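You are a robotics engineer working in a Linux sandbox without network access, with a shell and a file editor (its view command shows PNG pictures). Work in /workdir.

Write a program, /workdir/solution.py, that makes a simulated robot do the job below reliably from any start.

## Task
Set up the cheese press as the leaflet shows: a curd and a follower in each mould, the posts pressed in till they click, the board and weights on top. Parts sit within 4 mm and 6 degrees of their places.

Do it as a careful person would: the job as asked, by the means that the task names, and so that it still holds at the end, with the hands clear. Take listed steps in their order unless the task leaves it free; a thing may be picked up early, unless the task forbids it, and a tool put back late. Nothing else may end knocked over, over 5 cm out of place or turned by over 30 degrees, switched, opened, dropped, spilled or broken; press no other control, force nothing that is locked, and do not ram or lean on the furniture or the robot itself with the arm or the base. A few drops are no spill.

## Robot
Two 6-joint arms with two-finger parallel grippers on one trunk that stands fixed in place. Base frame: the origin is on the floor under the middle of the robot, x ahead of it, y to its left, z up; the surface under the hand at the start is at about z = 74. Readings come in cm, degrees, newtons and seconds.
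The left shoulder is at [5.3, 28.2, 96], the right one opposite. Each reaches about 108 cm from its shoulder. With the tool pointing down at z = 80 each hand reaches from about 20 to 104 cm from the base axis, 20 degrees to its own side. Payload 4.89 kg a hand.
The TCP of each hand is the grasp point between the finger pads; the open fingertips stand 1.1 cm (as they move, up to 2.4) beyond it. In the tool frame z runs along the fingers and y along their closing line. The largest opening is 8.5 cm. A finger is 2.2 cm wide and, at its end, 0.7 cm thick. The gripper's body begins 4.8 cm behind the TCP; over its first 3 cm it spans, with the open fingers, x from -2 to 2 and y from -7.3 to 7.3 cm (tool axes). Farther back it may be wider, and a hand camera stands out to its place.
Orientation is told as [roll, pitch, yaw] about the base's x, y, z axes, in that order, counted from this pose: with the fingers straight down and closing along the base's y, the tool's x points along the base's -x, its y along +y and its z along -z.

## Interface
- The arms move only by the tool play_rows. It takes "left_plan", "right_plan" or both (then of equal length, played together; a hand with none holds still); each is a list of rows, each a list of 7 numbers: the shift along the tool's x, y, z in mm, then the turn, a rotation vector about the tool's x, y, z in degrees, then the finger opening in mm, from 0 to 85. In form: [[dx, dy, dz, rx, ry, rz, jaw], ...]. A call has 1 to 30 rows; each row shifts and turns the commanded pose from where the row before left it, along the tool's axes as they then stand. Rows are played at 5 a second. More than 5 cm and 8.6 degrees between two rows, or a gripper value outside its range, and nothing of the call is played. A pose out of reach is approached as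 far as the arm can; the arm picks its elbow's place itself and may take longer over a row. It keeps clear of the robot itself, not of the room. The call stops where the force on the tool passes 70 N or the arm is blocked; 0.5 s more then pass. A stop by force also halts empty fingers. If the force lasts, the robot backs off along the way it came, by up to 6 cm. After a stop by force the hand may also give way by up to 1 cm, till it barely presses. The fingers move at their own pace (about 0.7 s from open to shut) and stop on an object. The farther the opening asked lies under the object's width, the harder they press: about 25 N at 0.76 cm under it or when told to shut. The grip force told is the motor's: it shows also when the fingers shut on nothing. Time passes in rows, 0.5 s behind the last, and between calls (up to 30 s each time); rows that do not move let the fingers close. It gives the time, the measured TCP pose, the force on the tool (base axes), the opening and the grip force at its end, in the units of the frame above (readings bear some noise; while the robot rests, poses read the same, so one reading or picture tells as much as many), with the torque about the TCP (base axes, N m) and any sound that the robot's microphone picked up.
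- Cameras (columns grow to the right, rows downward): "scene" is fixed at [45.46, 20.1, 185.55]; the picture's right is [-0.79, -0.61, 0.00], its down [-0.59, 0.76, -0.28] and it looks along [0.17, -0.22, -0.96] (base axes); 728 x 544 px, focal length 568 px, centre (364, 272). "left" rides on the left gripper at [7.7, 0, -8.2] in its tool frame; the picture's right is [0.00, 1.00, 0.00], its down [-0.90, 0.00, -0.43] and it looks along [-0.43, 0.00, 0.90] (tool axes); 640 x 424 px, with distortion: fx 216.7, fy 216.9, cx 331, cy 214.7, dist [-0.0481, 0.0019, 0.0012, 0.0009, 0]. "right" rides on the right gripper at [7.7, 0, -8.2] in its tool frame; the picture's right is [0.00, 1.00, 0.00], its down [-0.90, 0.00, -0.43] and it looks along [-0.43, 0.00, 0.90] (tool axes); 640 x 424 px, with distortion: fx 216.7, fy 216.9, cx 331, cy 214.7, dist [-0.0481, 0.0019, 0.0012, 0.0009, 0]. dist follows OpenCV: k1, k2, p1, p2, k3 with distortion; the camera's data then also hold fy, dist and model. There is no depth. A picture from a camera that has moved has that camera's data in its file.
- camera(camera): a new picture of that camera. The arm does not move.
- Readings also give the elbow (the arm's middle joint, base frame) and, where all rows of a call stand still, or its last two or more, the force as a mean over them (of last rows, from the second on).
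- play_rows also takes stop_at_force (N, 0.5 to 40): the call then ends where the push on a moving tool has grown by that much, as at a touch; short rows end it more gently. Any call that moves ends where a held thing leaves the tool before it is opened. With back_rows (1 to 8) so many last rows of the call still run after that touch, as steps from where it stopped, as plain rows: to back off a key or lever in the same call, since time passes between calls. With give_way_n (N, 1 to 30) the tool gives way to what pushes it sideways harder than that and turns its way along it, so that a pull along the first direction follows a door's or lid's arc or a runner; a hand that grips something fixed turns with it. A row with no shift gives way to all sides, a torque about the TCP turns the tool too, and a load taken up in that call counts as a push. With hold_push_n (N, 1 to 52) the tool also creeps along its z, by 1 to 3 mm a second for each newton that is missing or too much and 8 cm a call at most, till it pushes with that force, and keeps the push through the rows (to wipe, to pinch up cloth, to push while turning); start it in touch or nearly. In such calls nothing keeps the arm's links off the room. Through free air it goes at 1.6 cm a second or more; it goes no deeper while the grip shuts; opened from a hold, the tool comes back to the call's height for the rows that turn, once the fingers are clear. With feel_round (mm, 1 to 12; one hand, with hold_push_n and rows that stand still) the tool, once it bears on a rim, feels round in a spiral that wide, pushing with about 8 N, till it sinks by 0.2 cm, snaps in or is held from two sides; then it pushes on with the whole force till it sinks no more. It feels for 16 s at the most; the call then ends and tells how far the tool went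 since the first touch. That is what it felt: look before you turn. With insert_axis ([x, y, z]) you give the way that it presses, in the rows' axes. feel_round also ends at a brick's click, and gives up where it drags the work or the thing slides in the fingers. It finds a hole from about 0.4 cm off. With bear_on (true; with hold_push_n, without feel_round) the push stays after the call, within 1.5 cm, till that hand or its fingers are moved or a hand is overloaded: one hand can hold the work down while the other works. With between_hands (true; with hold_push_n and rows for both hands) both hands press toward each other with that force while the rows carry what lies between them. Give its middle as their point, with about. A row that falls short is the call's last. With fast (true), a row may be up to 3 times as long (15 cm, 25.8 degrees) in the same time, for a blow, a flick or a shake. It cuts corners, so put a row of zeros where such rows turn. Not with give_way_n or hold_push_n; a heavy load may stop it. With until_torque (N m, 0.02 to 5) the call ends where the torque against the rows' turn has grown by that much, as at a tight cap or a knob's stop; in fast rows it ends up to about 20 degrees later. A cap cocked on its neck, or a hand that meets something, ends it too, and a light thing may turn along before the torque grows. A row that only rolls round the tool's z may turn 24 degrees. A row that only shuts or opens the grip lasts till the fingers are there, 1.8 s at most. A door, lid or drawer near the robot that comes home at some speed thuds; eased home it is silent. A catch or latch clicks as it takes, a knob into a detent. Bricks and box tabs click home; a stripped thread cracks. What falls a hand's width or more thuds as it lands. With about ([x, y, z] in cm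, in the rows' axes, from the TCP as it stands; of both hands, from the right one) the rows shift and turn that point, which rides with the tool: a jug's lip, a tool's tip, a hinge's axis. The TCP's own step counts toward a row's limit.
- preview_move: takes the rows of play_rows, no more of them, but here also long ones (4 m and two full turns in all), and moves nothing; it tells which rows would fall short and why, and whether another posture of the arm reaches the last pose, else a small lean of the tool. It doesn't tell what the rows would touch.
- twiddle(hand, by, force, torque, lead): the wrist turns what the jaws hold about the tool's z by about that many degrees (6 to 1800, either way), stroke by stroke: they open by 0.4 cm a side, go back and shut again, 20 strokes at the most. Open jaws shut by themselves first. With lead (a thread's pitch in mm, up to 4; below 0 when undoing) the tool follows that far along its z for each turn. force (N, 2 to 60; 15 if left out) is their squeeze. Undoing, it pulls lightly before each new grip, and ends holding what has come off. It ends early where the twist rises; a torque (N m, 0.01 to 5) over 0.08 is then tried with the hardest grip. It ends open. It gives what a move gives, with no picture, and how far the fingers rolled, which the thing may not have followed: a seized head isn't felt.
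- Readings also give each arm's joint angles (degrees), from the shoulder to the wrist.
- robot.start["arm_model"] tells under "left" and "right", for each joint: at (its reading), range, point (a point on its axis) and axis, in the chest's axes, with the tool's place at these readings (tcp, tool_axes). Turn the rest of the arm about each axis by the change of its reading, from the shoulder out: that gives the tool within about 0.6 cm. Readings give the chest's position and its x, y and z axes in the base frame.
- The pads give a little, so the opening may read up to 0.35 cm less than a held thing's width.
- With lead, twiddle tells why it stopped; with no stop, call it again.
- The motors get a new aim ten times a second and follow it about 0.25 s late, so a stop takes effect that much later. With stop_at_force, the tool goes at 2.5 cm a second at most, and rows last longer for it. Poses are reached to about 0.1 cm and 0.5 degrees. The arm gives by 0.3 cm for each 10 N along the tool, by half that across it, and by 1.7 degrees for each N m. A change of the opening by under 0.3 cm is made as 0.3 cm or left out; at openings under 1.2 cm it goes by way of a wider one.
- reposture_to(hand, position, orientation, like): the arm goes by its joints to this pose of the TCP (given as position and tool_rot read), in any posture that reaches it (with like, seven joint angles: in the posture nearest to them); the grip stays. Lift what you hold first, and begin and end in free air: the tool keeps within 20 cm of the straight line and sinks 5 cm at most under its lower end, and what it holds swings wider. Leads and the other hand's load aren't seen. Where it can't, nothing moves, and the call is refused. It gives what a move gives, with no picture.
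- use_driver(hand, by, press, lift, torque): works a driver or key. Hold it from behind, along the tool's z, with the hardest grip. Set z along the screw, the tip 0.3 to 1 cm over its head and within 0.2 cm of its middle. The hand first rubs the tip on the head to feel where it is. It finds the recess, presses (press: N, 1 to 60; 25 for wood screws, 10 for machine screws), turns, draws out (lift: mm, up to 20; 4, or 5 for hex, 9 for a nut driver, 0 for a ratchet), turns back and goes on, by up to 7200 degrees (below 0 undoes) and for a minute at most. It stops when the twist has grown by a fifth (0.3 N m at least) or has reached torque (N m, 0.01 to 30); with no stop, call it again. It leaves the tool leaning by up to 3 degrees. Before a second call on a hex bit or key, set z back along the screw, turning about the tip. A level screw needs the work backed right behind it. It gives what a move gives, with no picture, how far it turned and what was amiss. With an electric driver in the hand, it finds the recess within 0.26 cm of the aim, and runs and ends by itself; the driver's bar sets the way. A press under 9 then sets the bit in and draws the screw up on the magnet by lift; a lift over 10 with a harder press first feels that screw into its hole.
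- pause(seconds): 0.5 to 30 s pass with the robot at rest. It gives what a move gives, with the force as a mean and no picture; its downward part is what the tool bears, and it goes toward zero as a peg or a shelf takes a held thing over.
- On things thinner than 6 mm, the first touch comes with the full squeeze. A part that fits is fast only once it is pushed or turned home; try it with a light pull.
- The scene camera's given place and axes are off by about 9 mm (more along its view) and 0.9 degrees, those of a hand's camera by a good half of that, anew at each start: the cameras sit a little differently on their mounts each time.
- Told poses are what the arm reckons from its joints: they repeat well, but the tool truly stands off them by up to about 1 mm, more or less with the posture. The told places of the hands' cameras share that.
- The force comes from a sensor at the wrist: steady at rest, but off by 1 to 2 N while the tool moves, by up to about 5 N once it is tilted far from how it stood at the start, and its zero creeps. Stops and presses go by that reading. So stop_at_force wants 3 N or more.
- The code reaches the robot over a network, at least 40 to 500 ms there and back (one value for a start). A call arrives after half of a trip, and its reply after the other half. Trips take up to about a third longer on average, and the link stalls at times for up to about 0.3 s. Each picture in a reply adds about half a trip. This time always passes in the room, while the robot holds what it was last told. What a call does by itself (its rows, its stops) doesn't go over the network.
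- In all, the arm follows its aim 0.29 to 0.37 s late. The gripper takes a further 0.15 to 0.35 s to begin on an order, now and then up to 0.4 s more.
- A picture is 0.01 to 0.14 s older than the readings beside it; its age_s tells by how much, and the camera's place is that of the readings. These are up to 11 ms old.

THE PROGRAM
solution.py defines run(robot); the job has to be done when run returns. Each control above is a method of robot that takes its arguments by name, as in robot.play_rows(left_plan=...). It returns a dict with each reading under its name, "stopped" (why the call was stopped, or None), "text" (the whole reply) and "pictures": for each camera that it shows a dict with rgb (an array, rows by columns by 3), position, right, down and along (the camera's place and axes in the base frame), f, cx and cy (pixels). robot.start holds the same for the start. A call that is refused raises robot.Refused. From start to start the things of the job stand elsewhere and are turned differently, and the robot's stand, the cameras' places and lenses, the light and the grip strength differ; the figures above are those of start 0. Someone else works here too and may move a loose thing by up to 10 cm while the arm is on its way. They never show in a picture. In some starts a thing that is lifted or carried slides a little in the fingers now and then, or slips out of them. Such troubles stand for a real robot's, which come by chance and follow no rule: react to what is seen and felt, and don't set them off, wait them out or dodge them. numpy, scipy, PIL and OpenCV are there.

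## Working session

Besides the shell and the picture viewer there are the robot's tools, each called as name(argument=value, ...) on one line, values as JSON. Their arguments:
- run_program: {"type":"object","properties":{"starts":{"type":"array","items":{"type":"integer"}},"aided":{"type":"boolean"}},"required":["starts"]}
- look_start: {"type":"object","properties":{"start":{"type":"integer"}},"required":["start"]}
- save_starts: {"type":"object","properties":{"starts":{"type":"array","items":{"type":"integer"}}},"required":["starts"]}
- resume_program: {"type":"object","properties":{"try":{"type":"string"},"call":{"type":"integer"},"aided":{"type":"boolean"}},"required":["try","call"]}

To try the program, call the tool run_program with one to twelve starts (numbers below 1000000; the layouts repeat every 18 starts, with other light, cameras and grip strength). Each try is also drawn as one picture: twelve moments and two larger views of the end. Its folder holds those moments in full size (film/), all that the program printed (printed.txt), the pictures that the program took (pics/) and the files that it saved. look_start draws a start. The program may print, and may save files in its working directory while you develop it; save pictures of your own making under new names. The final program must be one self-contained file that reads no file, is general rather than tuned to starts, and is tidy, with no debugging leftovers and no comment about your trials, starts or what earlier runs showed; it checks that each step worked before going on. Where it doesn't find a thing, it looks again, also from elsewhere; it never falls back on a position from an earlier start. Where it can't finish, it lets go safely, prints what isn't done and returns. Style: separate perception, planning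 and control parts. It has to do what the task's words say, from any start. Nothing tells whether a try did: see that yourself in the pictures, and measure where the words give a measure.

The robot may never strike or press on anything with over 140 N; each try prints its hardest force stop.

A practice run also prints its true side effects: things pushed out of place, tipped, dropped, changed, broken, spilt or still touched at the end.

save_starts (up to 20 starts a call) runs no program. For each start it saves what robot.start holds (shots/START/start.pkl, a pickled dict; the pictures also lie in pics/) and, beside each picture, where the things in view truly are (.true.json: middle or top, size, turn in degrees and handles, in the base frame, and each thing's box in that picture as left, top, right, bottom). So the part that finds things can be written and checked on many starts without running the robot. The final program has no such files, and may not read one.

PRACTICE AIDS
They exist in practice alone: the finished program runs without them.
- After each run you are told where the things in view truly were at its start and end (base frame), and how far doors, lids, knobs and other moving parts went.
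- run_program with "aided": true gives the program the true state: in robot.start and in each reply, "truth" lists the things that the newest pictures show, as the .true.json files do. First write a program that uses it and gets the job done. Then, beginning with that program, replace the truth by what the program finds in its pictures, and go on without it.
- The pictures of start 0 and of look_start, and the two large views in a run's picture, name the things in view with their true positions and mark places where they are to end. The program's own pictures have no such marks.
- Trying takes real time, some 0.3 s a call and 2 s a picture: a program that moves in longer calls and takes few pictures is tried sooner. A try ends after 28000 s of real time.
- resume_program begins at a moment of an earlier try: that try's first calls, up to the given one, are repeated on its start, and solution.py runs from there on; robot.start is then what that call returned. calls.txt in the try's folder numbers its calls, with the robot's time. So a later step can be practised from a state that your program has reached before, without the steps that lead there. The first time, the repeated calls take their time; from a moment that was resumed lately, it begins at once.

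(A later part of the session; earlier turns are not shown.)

View /workdir/pics/leaf.png

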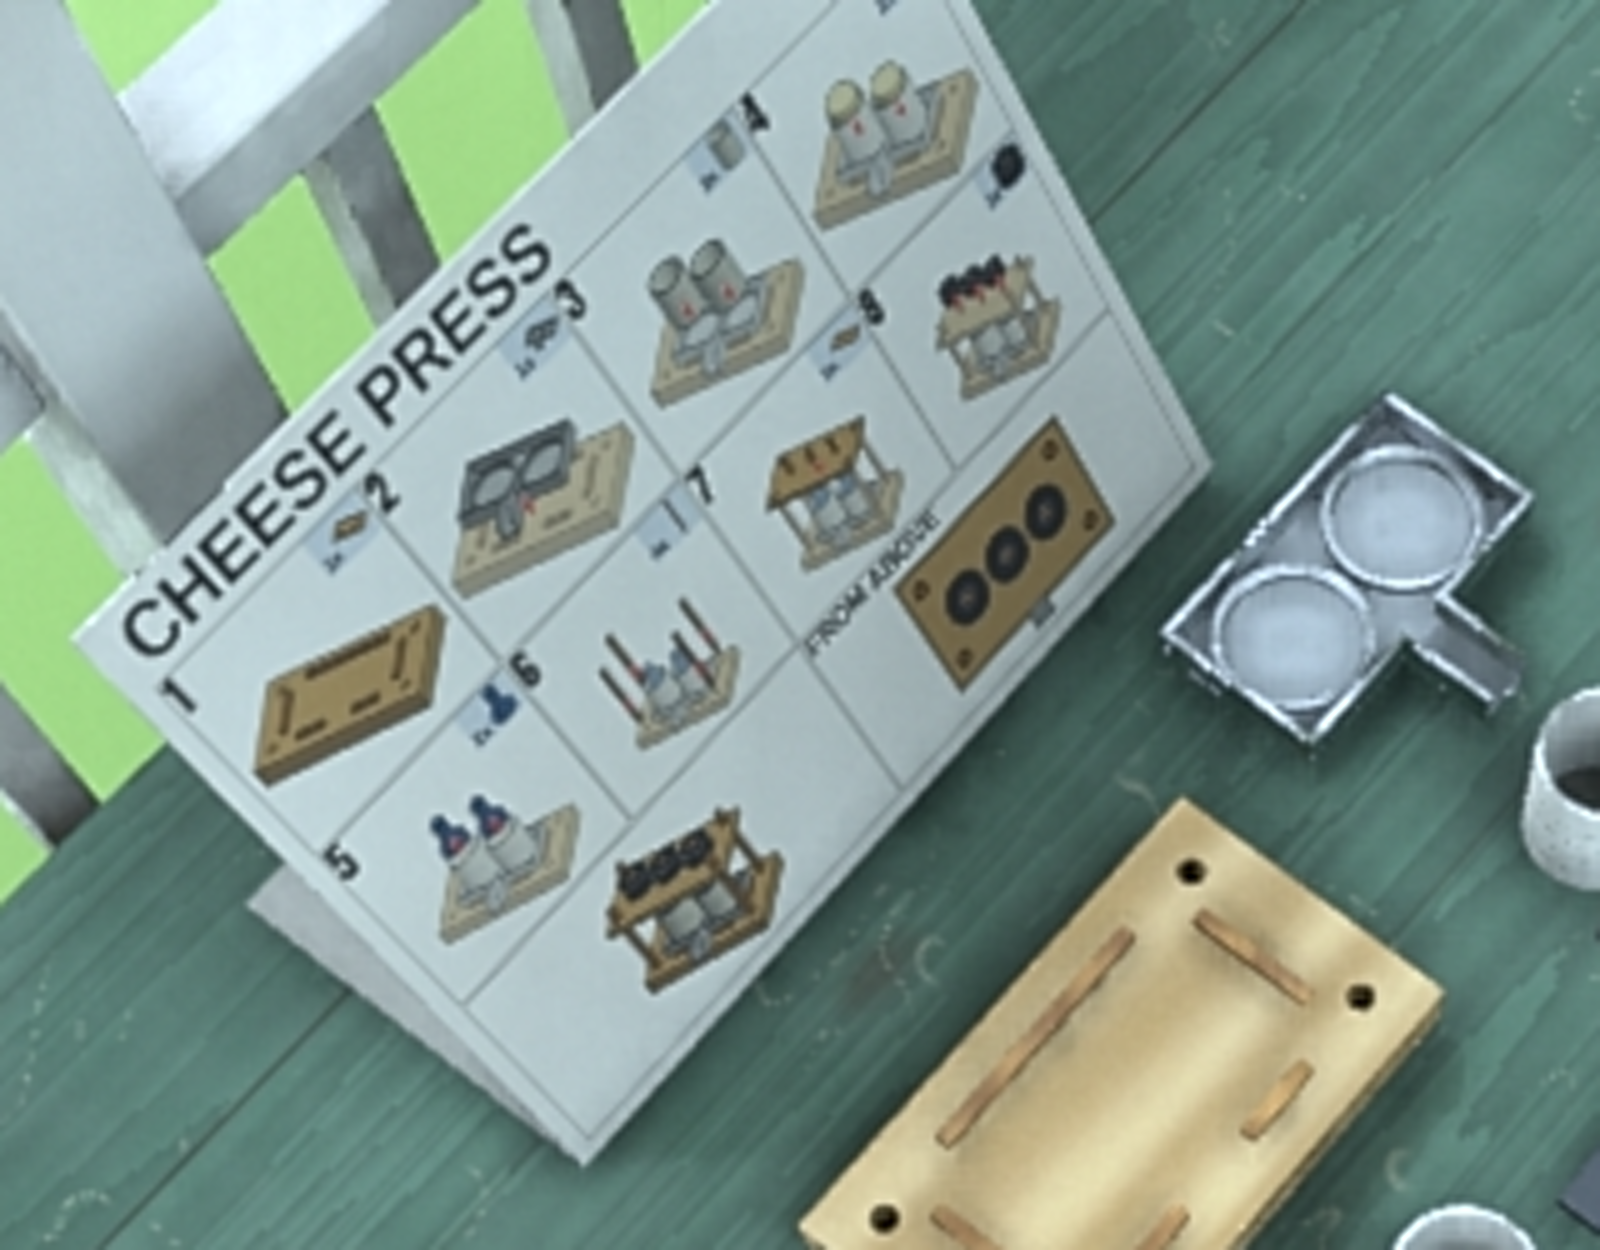

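View /workdir/pics/m0.png

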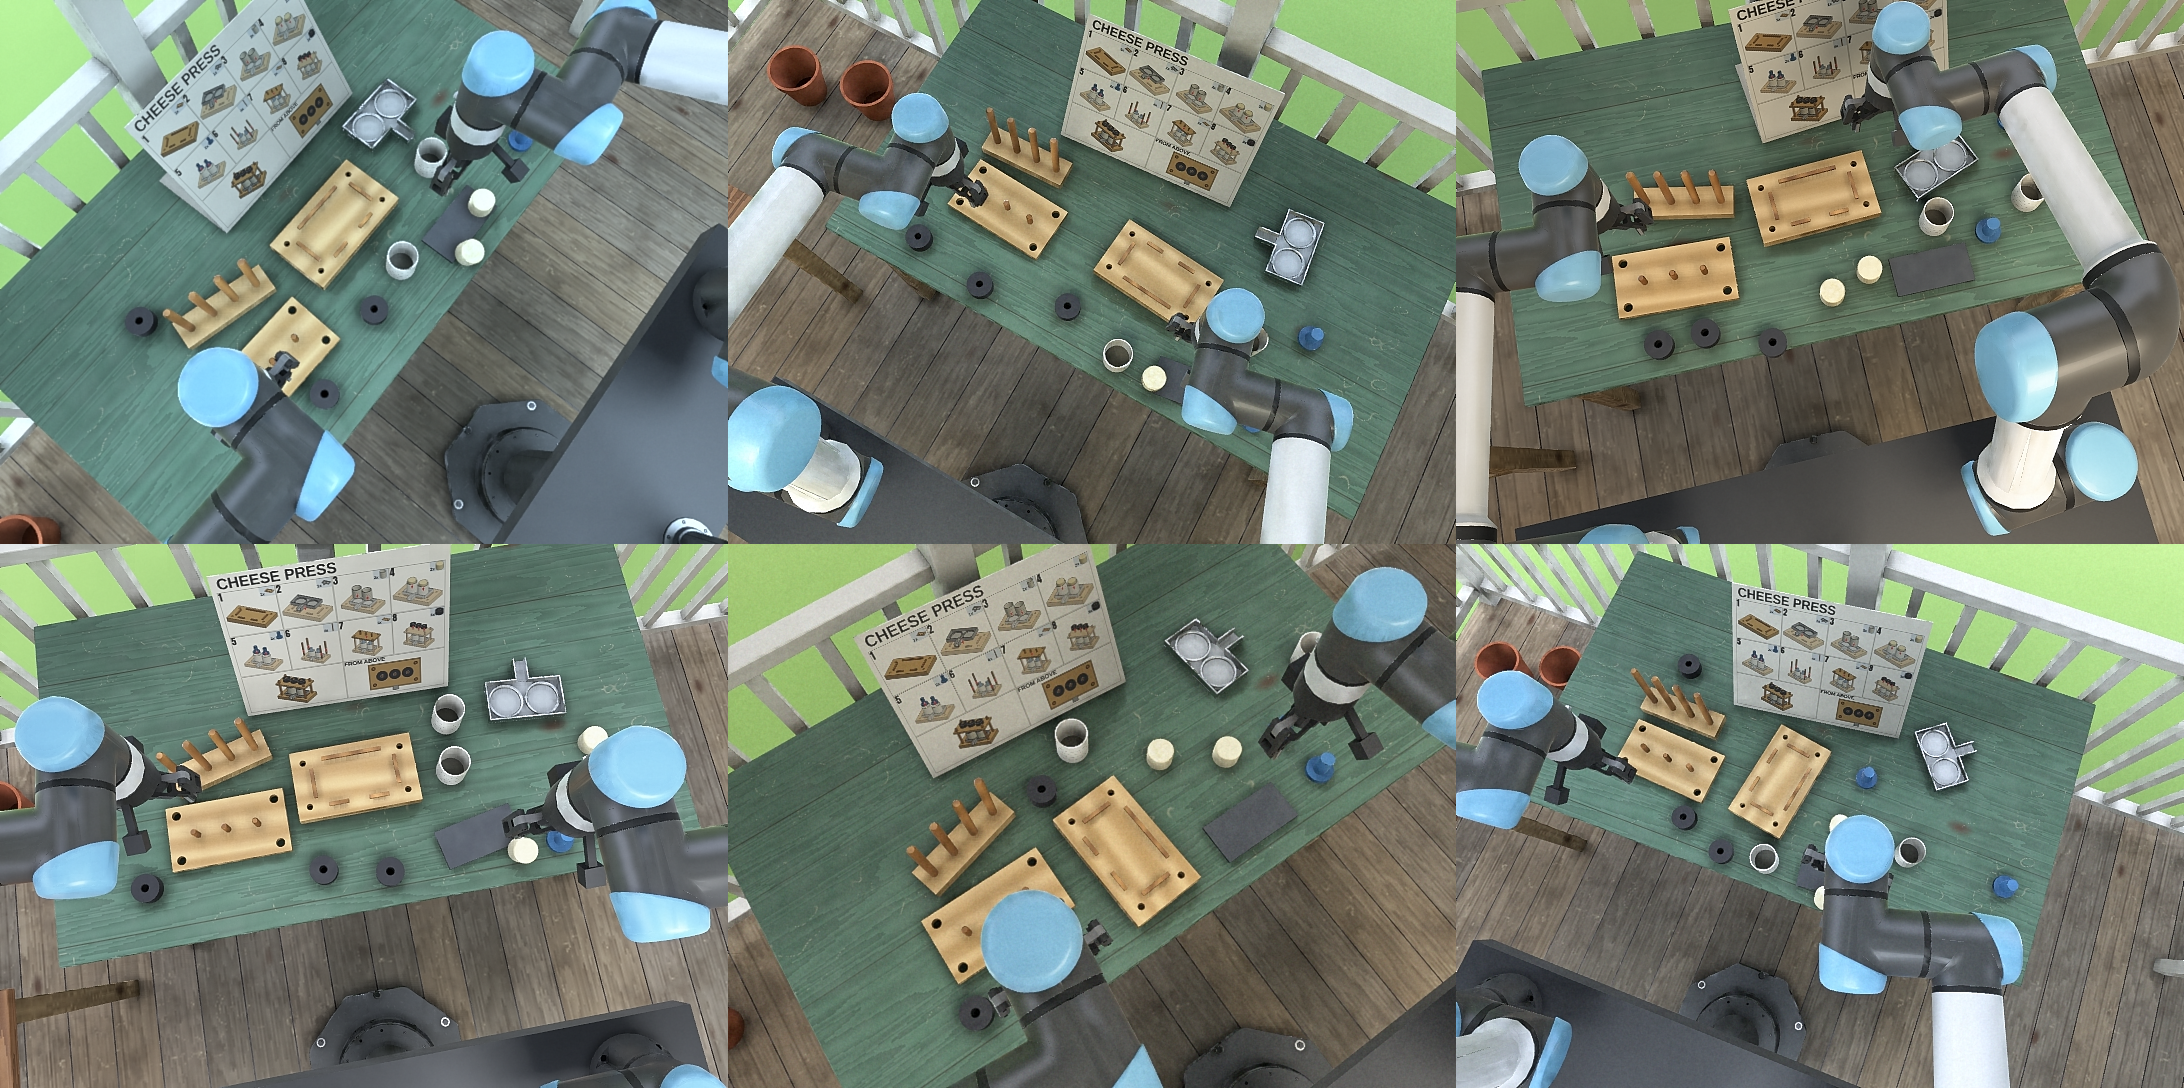

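View /workdir/pics/m1.png

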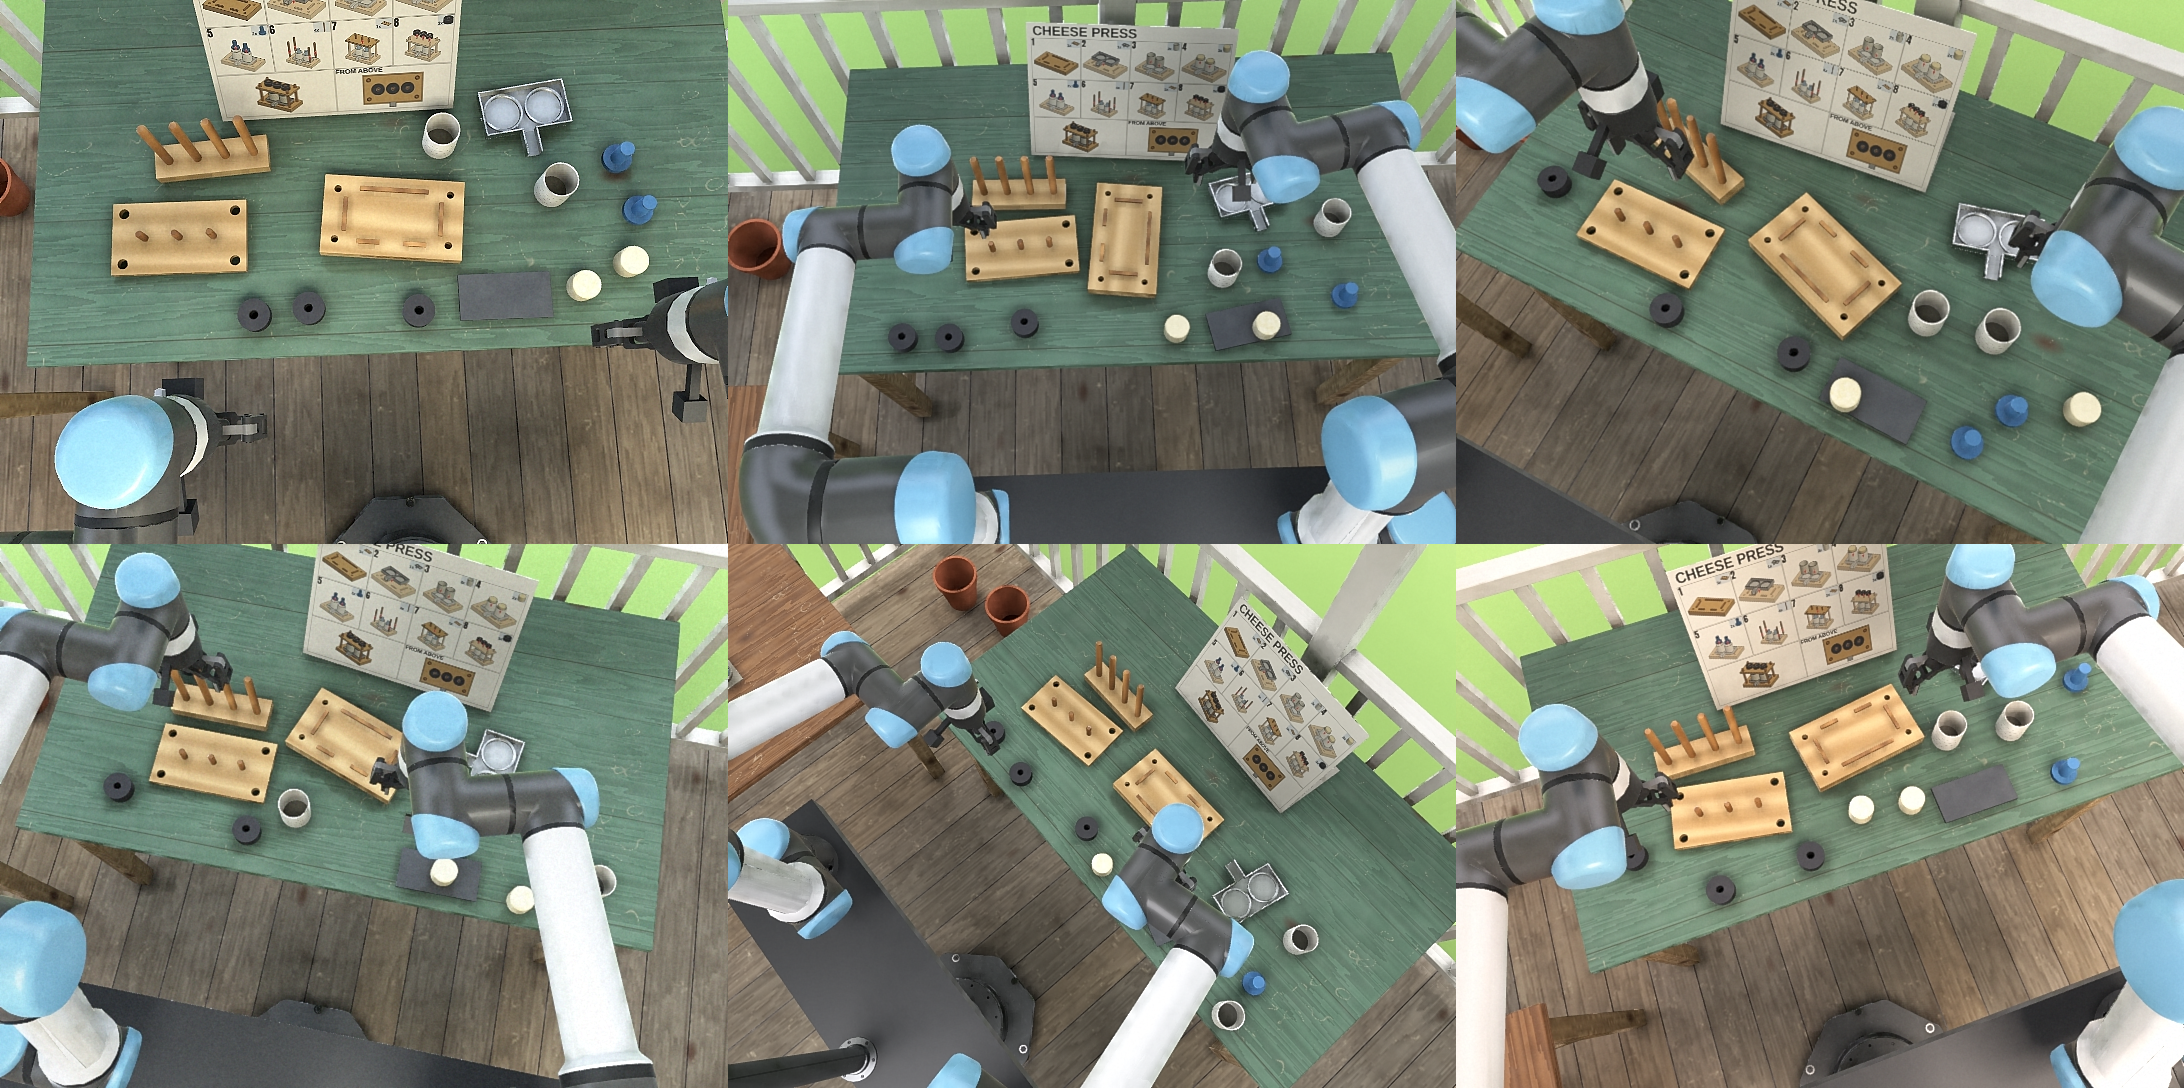

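View /workdir/pics/m2.png

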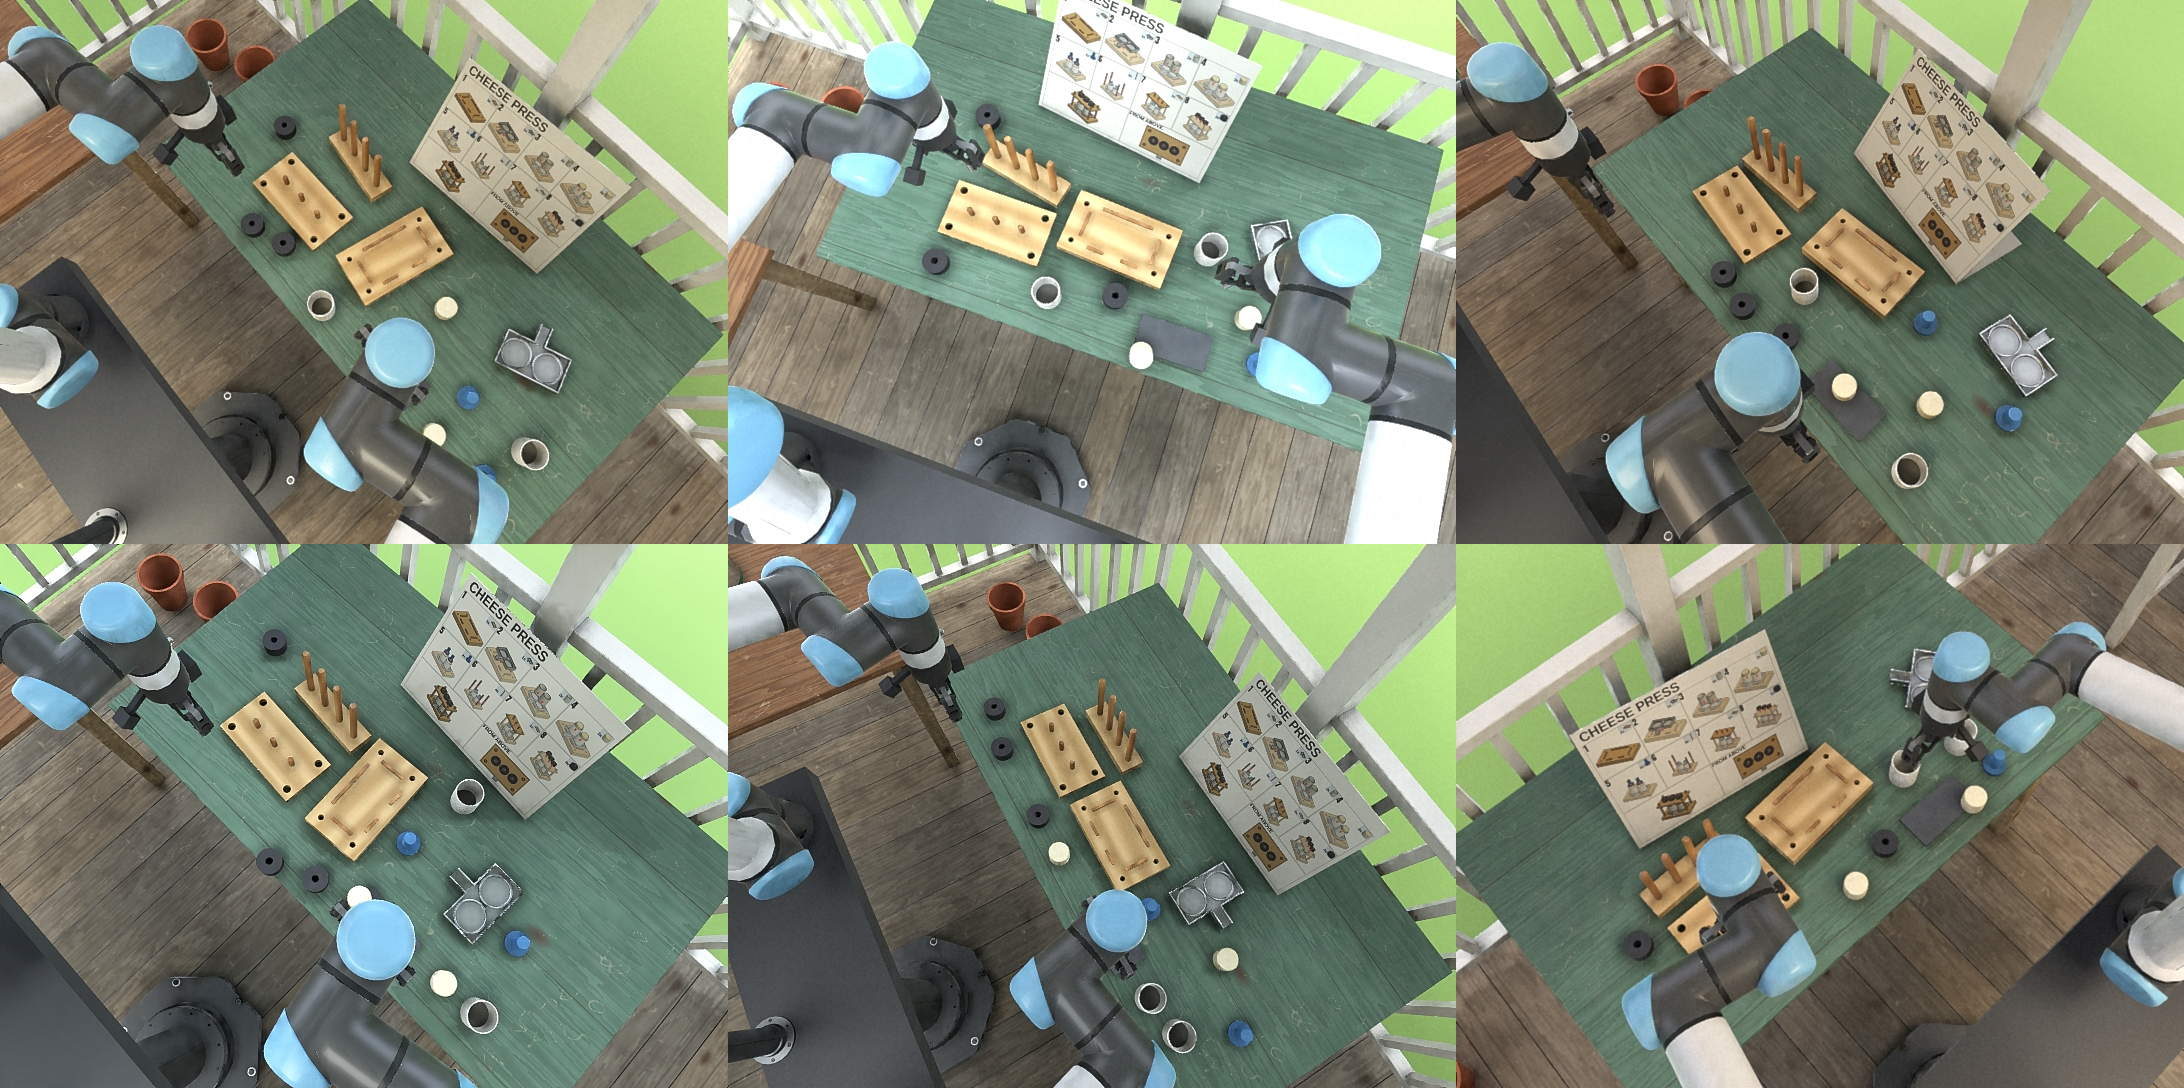

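```bash
cd /workdir; cat > tr.py <<'E'
import json,pickle,numpy as np
def truth(i):
    out=[]
    for c in ('scene','left','right'):
        d=json.load(open(f'shots/{i}/pics/000_{c}.true.json'))
        for t in d['things']:
            if not any(t['name']==o['name'] and np.allclose(t['centre'],o['centre'],atol=.3) for o in out): out.append(t)
    return out
if __name__=='__main__':
  for i in range(18):
    s=pickle.load(open(f'shots/{i}/start.pkl','rb'))
    T=sorted(truth(i),key=lambda t:t['name'])
    print(i,s['left_position'],s['left_tool_rot'],s['right_position'],s['right_tool_rot'],s['chest position'],'cam',s['pictures']['scene']['position'],s['pictures']['scene']['f'],s['pictures']['left']['f'],s['pictures']['right']['f'])
    print('   ','; '.join(f"{t['name'].split()[-1][:5]} {t['centre'][0]:.0f},{t['centre'][1]:.0f}"+(f" y{t['yaw']:.0f}" if t['size'][0]>10 else '')+(f" T{t['tilt']}" if t['tilt'] else '') for t in T))
    print('   ',{t['name'].split()[-1][:5]:(tuple(t['size']),t['foot_top_z'][0]) for t in T} if i<3 else hash(tuple(sorted(set((t['name'],tuple(t['size'])) for t in T)))), T[2]['foot_top_z'])
E
python3 tr.py
```

```text
0 [60.6, 25.97, 100.84] [0.0, 0.0, 0.0] [60.24, -21.91, 100.34] [0.0, 0.0, 0.0] [0.0, -0.01, 96.0] cam [ 45.46  20.1  185.55] 567.6 216.7 216.7
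    mould 70,-32; mould 61,-10; base 77,-8 y-90; round 52,-20 T15; round 56,-30; pan 83,-34 y-90; follo 70,-49; follo 58,-49; weigh 56,20; weigh 93,31; weigh 59,1; post 84,26; post 83,21; post 82,16; post 81,12; board 68,21 y-92
    {'mould': ((6.0, 6.0, 6.6), 74.0), 'base': ((24.4, 14.0, 3.6), 74.0), 'round': ((4.9, 4.9, 4.0), 74.8), 'pan': ((15.6, 13.0, 2.0), 74.0), 'follo': ((5.1, 5.1, 5.8), 74.0), 'weigh': ((5.5, 5.5, 2.7), 74.0), 'post': ((1.6, 1.6, 16.1), 75.1), 'board': ((23.6, 12.8, 4.8), 74.0)} [74.0, 77.6]
1 [62.53, 37.23, 101.28] [0.0, 0.0, 0.0] [58.91, -16.1, 100.42] [0.0, 0.0, 0.0] [-0.01, 0.01, 95.99] cam [ 30.84  -7.93 224.  ] 703.2 216.7 216.7
    mould 54,-3; mould 70,-26; base 73,-2 y84; round 53,-12; round 59,-46; pan 94,-23 y-174; follo 56,-34; follo 77,-37; weigh 56,48; weigh 53,30; weigh 58,11; post 84,44; post 84,39; post 84,34; post 84,29; board 71,34 y-94
    {'mould': ((6.0, 6.0, 6.6), 74.0), 'base': ((24.4, 14.0, 3.6), 74.0), 'round': ((4.9, 4.9, 4.0), 74.0), 'pan': ((15.6, 13.0, 2.0), 74.0), 'follo': ((5.1, 5.1, 5.8), 74.0), 'weigh': ((5.5, 5.5, 2.7), 74.0), 'post': ((1.6, 1.6, 16.1), 75.1), 'board': ((23.6, 12.8, 4.8), 74.0)} [74.0, 77.6]
2 [57.03, 24.97, 106.23] [0.0, -0.1, -0.2] [68.95, -22.62, 101.16] [0.0, 0.0, 0.0] [-0.01, -0.0, 96.01] cam [ 15.77   1.7  220.5 ] 747.3 216.7 216.7
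    mould 57,-33; mould 58,-53; base 66,-10 y-87; round 46,-9; round 49,-18; pan 70,-36 y112; follo 52,-43; follo 75,-55; weigh 44,26; weigh 39,4; weigh 44,16; post 73,23; post 72,18; post 71,13; post 70,8; board 56,20 y-93
    {'mould': ((6.0, 6.0, 6.6), 74.0), 'base': ((24.4, 14.0, 3.6), 74.0), 'round': ((4.9, 4.9, 4.0), 74.0), 'pan': ((15.6, 13.0, 2.0), 74.0), 'follo': ((5.1, 5.1, 5.8), 74.0), 'weigh': ((5.5, 5.5, 2.7), 74.0), 'post': ((1.6, 1.6, 16.1), 75.1), 'board': ((23.6, 12.8, 4.8), 74.0)} [74.0, 77.6]
3 [62.29, 24.71, 107.62] [0.0, 0.0, 0.0] [48.04, -28.9, 110.32] [0.0, 0.0, 0.0] [0.01, 0.01, 96.01] cam [ 36.85  -0.84 190.42] 598.5 216.7 216.7
    mould 78,-25; mould 68,-24; base 69,-4 y-90; round 68,-53; round 49,-34 T13; pan 82,-42 y85; follo 55,-52; follo 50,-42; weigh 52,5; weigh 55,39; weigh 49,-8; post 75,29; post 76,24; post 78,19; post 79,14; board 64,22 y-90
    -8272720685215068536 [74.0, 77.6]
4 [50.48, 24.31, 109.38] [0.0, 0.0, 0.0] [59.07, -21.4, 105.53] [0.0, 0.0, -0.1] [-0.01, -0.01, 95.98] cam [ 41.64  24.08 187.06] 641.4 216.7 216.7
    mould 88,-1; mould 77,-50; base 65,2 y-176; round 77,-14; round 70,-24; pan 89,-36 y4; follo 68,-36; follo 58,-37; weigh 56,39; weigh 54,21; weigh 83,8; post 81,33; post 82,28; post 83,23; post 85,18; board 68,27 y-90
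    -8272720685215068536 [74.0, 77.6]
5 [57.39, 33.65, 102.84] [0.0, 0.0, 0.0] [54.41, -13.64, 106.38] [0.1, -0.1, 0.0] [-0.01, -0.02, 95.99] cam [ 44.7  -11.75 189.61] 488.9 216.7 216.7
    mould 54,4; mould 67,-27; base 73,8 y171; round 51,-12 T15; round 68,-10; pan 94,-29 y38; follo 82,-12; follo 68,-50; weigh 94,40; weigh 53,14; weigh 57,25; post 81,44; post 81,39; post 81,34; post 81,29; board 69,35 y-93
    -8272720685215068536 [74.0, 77.6]
6 [48.75, 27.65, 109.87] [0.0, -0.1, -0.1] [57.19, -24.28, 106.63] [0.0, 0.0, 0.0] [0.01, -0.01, 96.03] cam [ 52.78   8.38 185.79] 647.8 216.7 216.7
    mould 95,-5; mould 86,-25; base 81,4 y-96; round 68,-28; round 72,-37; pan 99,-21 y-82; follo 81,-39; follo 91,-37; weigh 65,28; weigh 65,0; weigh 66,19; post 93,43; post 94,38; post 94,33; post 94,28; board 80,41 y-90
    -8272720685215068536 [74.0, 77.6]
7 [54.94, 30.25, 103.41] [0.0, 0.0, -0.1] [60.79, -15.73, 109.64] [0.0, 0.0, 0.0] [0.02, -0.01, 96.0] cam [  3.75   6.42 220.66] 747.3 216.7 216.7
    mould 56,-20; mould 67,-44; base 64,-0 y174; round 44,-27; round 44,-9; pan 72,-28 y-76; follo 51,-45; follo 59,-30; weigh 44,46; weigh 44,36; weigh 47,21; post 76,30; post 76,25; post 76,20; post 76,15; board 64,22 y-87
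    -8272720685215068536 [74.0, 77.6]
8 [59.8, 15.56, 108.17] [0.0, 0.0, 0.0] [68.26, -38.99, 107.84] [-0.1, 0.0, 0.0] [-0.0, -0.01, 96.01] cam [ 25.68 -26.04 185.51] 672.7 216.7 216.7
    mould 68,-26; mould 70,-38; base 69,-6 y69; round 49,-20; round 64,-55; pan 86,-32 y-77; follo 59,-45; follo 51,-40; weigh 49,14; weigh 62,46; weigh 52,-9; post 80,32; post 78,27; post 77,23; post 75,18; board 61,25 y-90
    -8272720685215068536 [74.0, 77.6]
9 [66.84, 26.04, 106.19] [0.1, 0.1, 0.0] [54.28, -13.87, 107.85] [0.1, -0.1, 0.0] [0.02, -0.02, 95.99] cam [ 16.74 -11.22 219.65] 747.3 216.7 216.7
    mould 57,8; mould 53,-52; base 73,-0 y-110; round 48,-38; round 50,-23; pan 74,-27 y170; follo 60,-20; follo 63,-39; weigh 85,38; weigh 54,44; weigh 51,17; post 76,36; post 76,31; post 76,26; post 76,21; board 64,27 y-90
    -8272720685215068536 [74.0, 77.6]
10 [53.33, 31.74, 102.33] [0.0, 0.0, 0.0] [62.84, -14.14, 103.81] [0.0, 0.1, -0.1] [0.01, 0.0, 96.01] cam [ 37.8  -25.84 222.89] 636.3 216.7 216.7
    mould 57,-45; mould 81,-44; base 81,-0 y90; round 59,-2; round 65,-26 T20; pan 81,-27 y169; follo 56,-34; follo 67,-44; weigh 60,42; weigh 62,8; weigh 59,29; post 91,37; post 91,32; post 91,27; post 91,22; board 78,32 y97
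    -8272720685215068536 [74.0, 77.6]
11 [64.88, 25.49, 101.81] [0.0, 0.0, 0.0] [71.15, -27.79, 100.78] [0.0, 0.0, -0.1] [0.0, 0.0, 95.99] cam [ 30.7    7.06 186.43] 578.3 216.7 216.7
    mould 71,-34; mould 68,-48; base 76,-16 y98; round 61,-12; round 59,-22; pan 88,-49 y120; follo 55,-54; follo 73,-66; weigh 55,20; weigh 67,34; weigh 55,1; post 84,22; post 84,17; post 84,12; post 83,7; board 70,13 y-100
    -8272720685215068536 [74.0, 77.6]
12 [57.12, 36.48, 104.99] [0.1, 0.0, -0.1] [54.33, -13.81, 106.83] [0.0, 0.0, -0.1] [-0.0, -0.0, 96.0] cam [ 48.5  -14.21 190.25] 493.4 216.7 216.7
    mould 54,7; mould 67,-47; base 75,5 y-11; round 76,-12; round 54,-31; pan 84,-33 y111; follo 66,-30; follo 56,-45; weigh 55,34; weigh 57,25; weigh 77,49; post 86,36; post 86,31; post 85,26; post 84,22; board 68,31 y-90
    -8272720685215068536 [74.0, 77.6]
13 [71.92, 28.5, 99.46] [0.0, 0.0, 0.0] [64.29, -28.54, 109.92] [0.0, 0.0, 0.0] [-0.01, -0.01, 95.99] cam [ 43.05  -7.59 192.35] 537.0 216.7 216.7
    mould 57,6; mould 78,-25; base 74,-5 y-93; round 51,-18 T20; round 67,-37; pan 83,-41 y29; follo 58,-42; follo 64,-57; weigh 92,33; weigh 62,-8; weigh 56,31; post 83,27; post 82,22; post 81,17; post 80,12; board 68,22 y-90
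    -8272720685215068536 [74.0, 77.6]
14 [53.08, 18.06, 108.92] [0.0, 0.0, 0.0] [53.41, -31.97, 109.8] [0.0, 0.0, 0.0] [0.02, -0.01, 96.01] cam [ 50.68 -45.4  187.27] 545.7 216.7 216.7
    mould 77,-8; mould 67,-50; base 91,-11 y-83; round 79,-44; round 69,-30; pan 103,-49 y80; follo 92,-31; follo 90,-56; weigh 65,7; weigh 64,-2; weigh 67,-14; post 90,26; post 91,21; post 91,16; post 92,11; board 78,17 y-95
    -8272720685215068536 [74.0, 77.6]
15 [67.19, 32.42, 101.62] [-0.1, 0.0, 0.2] [61.59, -17.73, 106.19] [0.0, 0.0, -0.1] [-0.0, 0.0, 96.0] cam [ 59.56 -18.02 187.8 ] 534.5 216.7 216.7
    mould 68,-42; mould 99,-11; base 84,4 y3; round 67,-10; round 67,-34; pan 85,-27 y177; follo 84,-39; follo 83,-9; weigh 64,-0; weigh 96,46; weigh 59,9; post 93,31; post 93,26; post 92,21; post 92,16; board 78,28 y-94
    -8272720685215068536 [74.0, 77.6]
16 [52.94, 39.39, 103.71] [0.0, 0.0, 0.0] [58.05, -16.65, 99.44] [0.0, 0.0, 0.0] [-0.0, 0.01, 96.0] cam [ 50.17 -22.03 188.5 ] 490.8 216.7 216.7
    mould 64,-40; mould 62,-31; base 75,4 y-92; round 60,7; round 81,-32; pan 86,-20 y0; follo 76,-46; follo 72,-14; weigh 64,51; weigh 61,39; weigh 60,18; post 87,36; post 87,31; post 87,26; post 87,21; board 74,32 y-92
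    -8272720685215068536 [74.0, 77.6]
17 [52.45, 19.73, 108.0] [0.0, 0.0, 0.0] [56.08, -25.96, 102.78] [0.0, -0.1, 0.0] [-0.0, 0.0, 96.0] cam [ 24.5   31.98 220.79] 747.3 216.7 216.7
    mould 63,-30; mould 60,-45; base 71,-10 y-85; round 51,-5; round 48,-36; pan 78,-49 y128; follo 51,-46; follo 57,-57; weigh 71,35; weigh 51,21; weigh 54,-16; post 76,26; post 76,21; post 76,16; post 76,11; board 64,17 y-90
    -8272720685215068536 [74.0, 77.6]
```

```bash
cd /workdir; mkdir -p dev; cat > dev/lib0.py <<'E'
import numpy as np, pickle, time
from scipy.spatial.transform import Rotation as Rot
DOWN=np.diag([-1.,1.,-1.])
def Rof(rpy): return Rot.from_euler('xyz',rpy,degrees=True).as_matrix()@DOWN
class Arm:
    def __init__(s,robot,side):
        s.r=robot; s.side=side; s.upd(robot.start); s.jaw=85.
    def upd(s,rep):
        s.rep=rep
        s.p=np.array(rep[s.side+'_position'],float); s.R=Rof(rep[s.side+'_tool_rot'])
        s.F=np.array(rep[s.side+'_contact_force']); s.w=rep[s.side+'_gripper_width']
    def rows(s,p0,R0,p1,R1,jaw,step=4.5,turn=8):
        rv=Rot.from_matrix(R0.T@R1).as_rotvec()
        n=max(1,int(np.ceil(max(np.linalg.norm(p1-p0)/step,np.degrees(np.linalg.norm(rv))/turn))))
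        out=[];R=R0
        for i in range(n):
            out.append([*(R.T@(p1-p0)/n*10),*np.degrees(rv/n),jaw]); R=R@Rot.from_rotvec(rv/n).as_matrix()
        return [[float(x) for x in r] for r in out]
    def play(s,rows,**k):
        for i in range(0,len(rows),30):
            rep=s.r.play_rows(**{s.side+'_plan':rows[i:i+30]},**k); s.upd(rep)
            if rep['stopped']: print('STOP',rep['stopped']); break
        return rep
    def go(s,p,rpy=None,jaw=None,step=4.5,**k):
        if jaw is not None: s.jaw=jaw
        rep=s.play(s.rows(s.p,s.R,np.array(p,float),s.R if rpy is None else Rof(rpy),s.jaw,step),**k)
        print(s.side,'go',np.round(p,2),rpy,'->',s.p,rep[s.side+'_tool_rot'],s.F,s.w,rep[s.side+'_joint angles'],rep['t'],list(rep.get('pictures',{})))
        return rep
N=[0]
def shot(robot,cam,name):
    rep=robot.camera(camera=cam)
    pickle.dump({'pic':rep['pictures'][cam],'truth':rep.get('truth'),'text':rep['text']},open(f'{N[0]:02d}_{name}.pkl','wb')); N[0]+=1
    return rep
E
cat dev/lib0.py > solution.py; cat >> solution.py <<'E'
def run(robot):
    L=Arm(robot,'left');R=Arm(robot,'right')
    print(robot.start.get('truth'))
    rep=R.go([76,-8,100],[0,0,0]); print(rep['text']); print(rep.keys())
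    rep=shot(robot,'right','base_hi'); print(rep['text']); print(rep.keys())
    R.go([80,-8.4,84],[0,0,0]); shot(robot,'right','base_lo')
    R.go([80,-8.4,84],[0,25,0]); shot(robot,'right','base_lo2')
    R.go([74,-18.4,80],[0,0,0]); shot(robot,'right','base_hole')
    R.go([74,-18.4,92],[0,0,0])
    R.go([88,-14,92],[0,-45,0]); shot(robot,'right','leaf1')
    R.go([88,-3,95],[0,-45,0]); shot(robot,'right','leaf2')
    R.go([84,-34,92],[0,0,0]); shot(robot,'right','pan_hi')
    R.go([86,-34.2,80],[0,0,0]); shot(robot,'right','pan_lo')
    R.go([86,-34.2,82],[0,25,0]); shot(robot,'right','pan_lo2')
    R.go([84,-34.2,81],[0,0,90]); shot(robot,'right','pan_side')
    R.go([84,-42,80],[0,-30,90]); shot(robot,'right','pan_side2')
    R.go([84,-34,92],[0,0,0])
    R.go([74,-31.7,84],[0,0,0]); shot(robot,'right','mould')
    R.go([65,-31.7,84],[0,-20,0]); shot(robot,'right','mould2')
    R.go([66,-49,83],[0,-20,0]); shot(robot,'right','foll')
    R.go([51,-48.7,80],[0,-40,0]); shot(robot,'right','foll2')
    R.go([46,-25,81],[0,-40,0]); shot(robot,'right','curd')
    R.go([50,-40,100],[0,0,0])
    L.go([68,21,84],[0,0,0]); shot(robot,'left','board')
    L.go([53,21,81],[0,-40,0]); shot(robot,'left','board2')
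    L.go([60,19.5,80],[0,0,0]); shot(robot,'left','weight')
    L.go([70,20,86],[0,-45,0]); shot(robot,'left','posts')
    L.go([70,20,100],[0,0,0])
    L.go([83,20,95],[0,0,0]); shot(robot,'left','posts2')
    L.go([50,45,100],[0,0,0])
    shot(robot,'scene','scene')
E
```

```text
(no output)
```

run_program(starts=[0], aided=true)

```text
start 0: the program ran to its end; ended at 60 s after 48 calls; force stops 0; side effects: none; picture: runs/002_start0/film.png
truly, at the start (base frame, cm): cheese press base middle [76.8, -8.4, 75.8], turned -90.0 degrees; drip pan middle [83.3, -34.2, 75.0], turned -90.0 degrees; cheese mould middle [70.2, -31.7, 77.3], turned -96.0 degrees; curd round middle [51.5, -20.4, 76.5], turned 83.0 degrees; follower middle [69.6, -49.2, 76.9], turned 67.0 degrees; cheese mould middle [61.0, -10.1, 77.3], turned 119.0 degrees; curd round middle [55.9, -30.5, 76.8], turned 94.0 degrees; follower middle [58.1, -48.7, 76.9], turned -172.0 degrees; pressing board middle [67.8, 20.9, 76.4], turned -92.0 degrees; iron weight middle [56.4, 19.5, 75.3], turned 91.0 degrees; iron weight middle [93.4, 31.3, 75.3], turned -106.0 degrees; iron weight middle [59.3, 0.8, 75.3], turned -82.0 degrees; press post middle [84.5, 26.0, 83.1], turned -105.0 degrees; press post middle [83.2, 21.1, 83.1], turned -105.0 degrees; press post middle [82.0, 16.3, 83.1], turned -105.0 degrees; press post middle [80.7, 11.5, 83.1], turned -105.0 degrees
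truly, at the end (base frame, cm): cheese press base middle [76.8, -8.4, 75.8], turned -90.0 degrees; drip pan middle [83.3, -34.2, 75.0], turned -90.0 degrees; cheese mould middle [70.2, -31.7, 77.3], turned -96.0 degrees; curd round middle [51.5, -20.4, 76.5], turned 83.0 degrees; follower middle [69.6, -49.2, 76.9], turned 67.0 degrees; cheese mould middle [61.0, -10.1, 77.3], turned 119.0 degrees; curd round middle [55.9, -30.5, 76.8], turned 94.0 degrees; follower middle [58.1, -48.7, 76.9], turned -172.0 degrees; pressing board middle [67.8, 20.9, 76.4], turned -92.0 degrees; iron weight middle [56.4, 19.5, 75.3], turned 91.0 degrees; iron weight middle [93.4, 31.3, 75.3], turned -106.0 degrees; iron weight middle [59.3, 0.8, 75.3], turned -82.0 degrees; press post middle [84.5, 26.0, 83.1], turned -105.0 degrees; press post middle [83.2, 21.1, 83.1], turned -105.0 degrees; press post middle [82.0, 16.3, 83.1], turned -105.0 degrees; press post middle [80.7, 11.5, 83.1], turned -105.0 degrees
34.14  81.99] [-0.1, 25.0, -0.2] [ 0.7  0.5 -0.9] 8.53 [-3.5, 76.1, 0.0, 11.1, 62.3, 91.5, -3.0] 22.5 []
right go [ 84.  -34.2  81. ] [0, 0, 90] -> [ 84.04 -34.23  81.05] [0.1, 0.1, 90.0] [ 0.2  0.2 -0.1] 8.53 [-4.1, 50.0, 0.0, 67.5, 117.4, 90.1, -94.1] 25.9 []
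right go [ 84 -42  80] [0, -30, 90] -> [ 84.03 -42.05  79.97] [-0.1, -30.1, 90.2] [-0.1 -0.3  0.8] 8.53 [-18.7, 52.6, 0.0, 66.6, 108.7, 61.6, -111.5] 27.8 []
right go [ 84 -34  92] [0, 0, 0] -> [ 84.03 -33.97  92.  ] [0.0, 0.1, -0.4] [ 0.  -0.2 -0.3] 8.53 [-4.0, 44.0, 0.0, 61.3, 105.3, 90.0, -3.6] 31.2 []
right go [ 74.  -31.7  84. ] [0, 0, 0] -> [ 74.   -31.76  83.96] [0.1, 0.0, 0.3] [0.1 0.1 0.2] 8.53 [-2.7, 36.2, 0.0, 88.2, 124.3, 89.9, -2.9] 32.5 []
right go [ 65.  -31.7  84. ] [0, -20, 0] -> [ 64.95 -31.68  84.01] [0.0, -20.0, -0.2] [ 0.1 -0.2  0.3] 8.53 [-3.4, 23.9, 0.0, 119.5, 163.4, 88.9, -3.0] 34.2 []
right go [ 66 -49  83] [0, -20, 0] -> [ 66.03 -48.9   83.07] [0.0, -19.8, -0.2] [-0.2  0.   0.4] 8.53 [-22.4, 25.2, 0.0, 118.9, 162.6, 82.7, -21.0] 36.9 []
right go [ 51.  -48.7  80. ] [0, -40, 0] -> [ 51.02 -48.74  80.  ] [0.3, -40.1, -0.2] [ 0.4 -0.1  0.7] 8.53 [-39.4, 31.9, 0.0, 153.6, 218.5, 65.6, -32.1] 38.8 []
right go [ 46 -25  81] [0, -40, 0] -> [ 45.96 -25.05  80.78] [-0.3, -40.0, 0.3] [ 0.3 -0.4  0.5] 8.53 [8.0, 32.2, 0.0, 153.4, 225.3, 95.2, 5.9] 41.9 []
right go [ 50 -40 100] [0, 0, 0] -> [ 49.91 -40.11 100.13] [0.1, 0.0, 0.4] [0.1 0.2 0. ] 8.53 [-15.3, -6.5, 0.0, 117.2, 110.7, 89.9, -15.7] 44.3 []
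left go [68 21 84] [0, 0, 0] -> [68.02 21.   83.99] [0.0, 0.1, 0.0] [0.6 0.5 0.1] 8.53 [6.9, 32.6, 0.0, 94.5, 126.9, 90.0, 6.9] 46.1 []
left go [53 21 81] [0, -40, 0] -> [52.93 21.03 81.02] [-0.2, -40.2, 0.2] [ 1.4  2.7 -0.2] 8.53 [12.9, 32.0, 0.0, 140.8, 212.3, 98.1, 10.0] 48.4 []
left go [60.  19.5 80. ] [0, 0, 0] -> [60.03 19.44 79.97] [0.2, 0.0, 0.0] [-0.2  0.7  0.2] 8.53 [9.5, 29.1, 0.0, 108.6, 137.6, 90.2, 9.6] 50.6 []
left go [70 20 86] [0, -45, 0] -> [70.03 20.01 86.  ] [-0.1, -45.0, -0.1] [ 1.3  3.1 -1.2] 8.53 [10.0, 35.2, 0.0, 116.8, 196.6, 96.9, 7.1] 53.1 []
left go [ 70  20 100] [0, 0, 0] -> [ 70.02  20.08 100.  ] [-0.2, 0.2, 0.0] [0.4 0.3 0.1] 8.53 [7.4, 25.8, 0.0, 79.1, 104.7, 89.8, 7.4] 55.3 []
left go [83 20 95] [0, 0, 0] -> [83.04 19.97 94.9 ] [0.2, 0.1, 0.0] [-0.6  0.9  0.5] 8.53 [6.4, 45.7, 0.0, 54.0, 99.5, 90.2, 6.4] 56.9 []
left go [ 50  45 100] [0, 0, 0] -> [49.94 44.96 99.94] [0.0, -0.3, 0.0] [0.5 0.2 0.3] 8.53 [-21.6, -6.4, 0.0, 117.6, 111.5, 89.9, -21.6] 60.1 []
```

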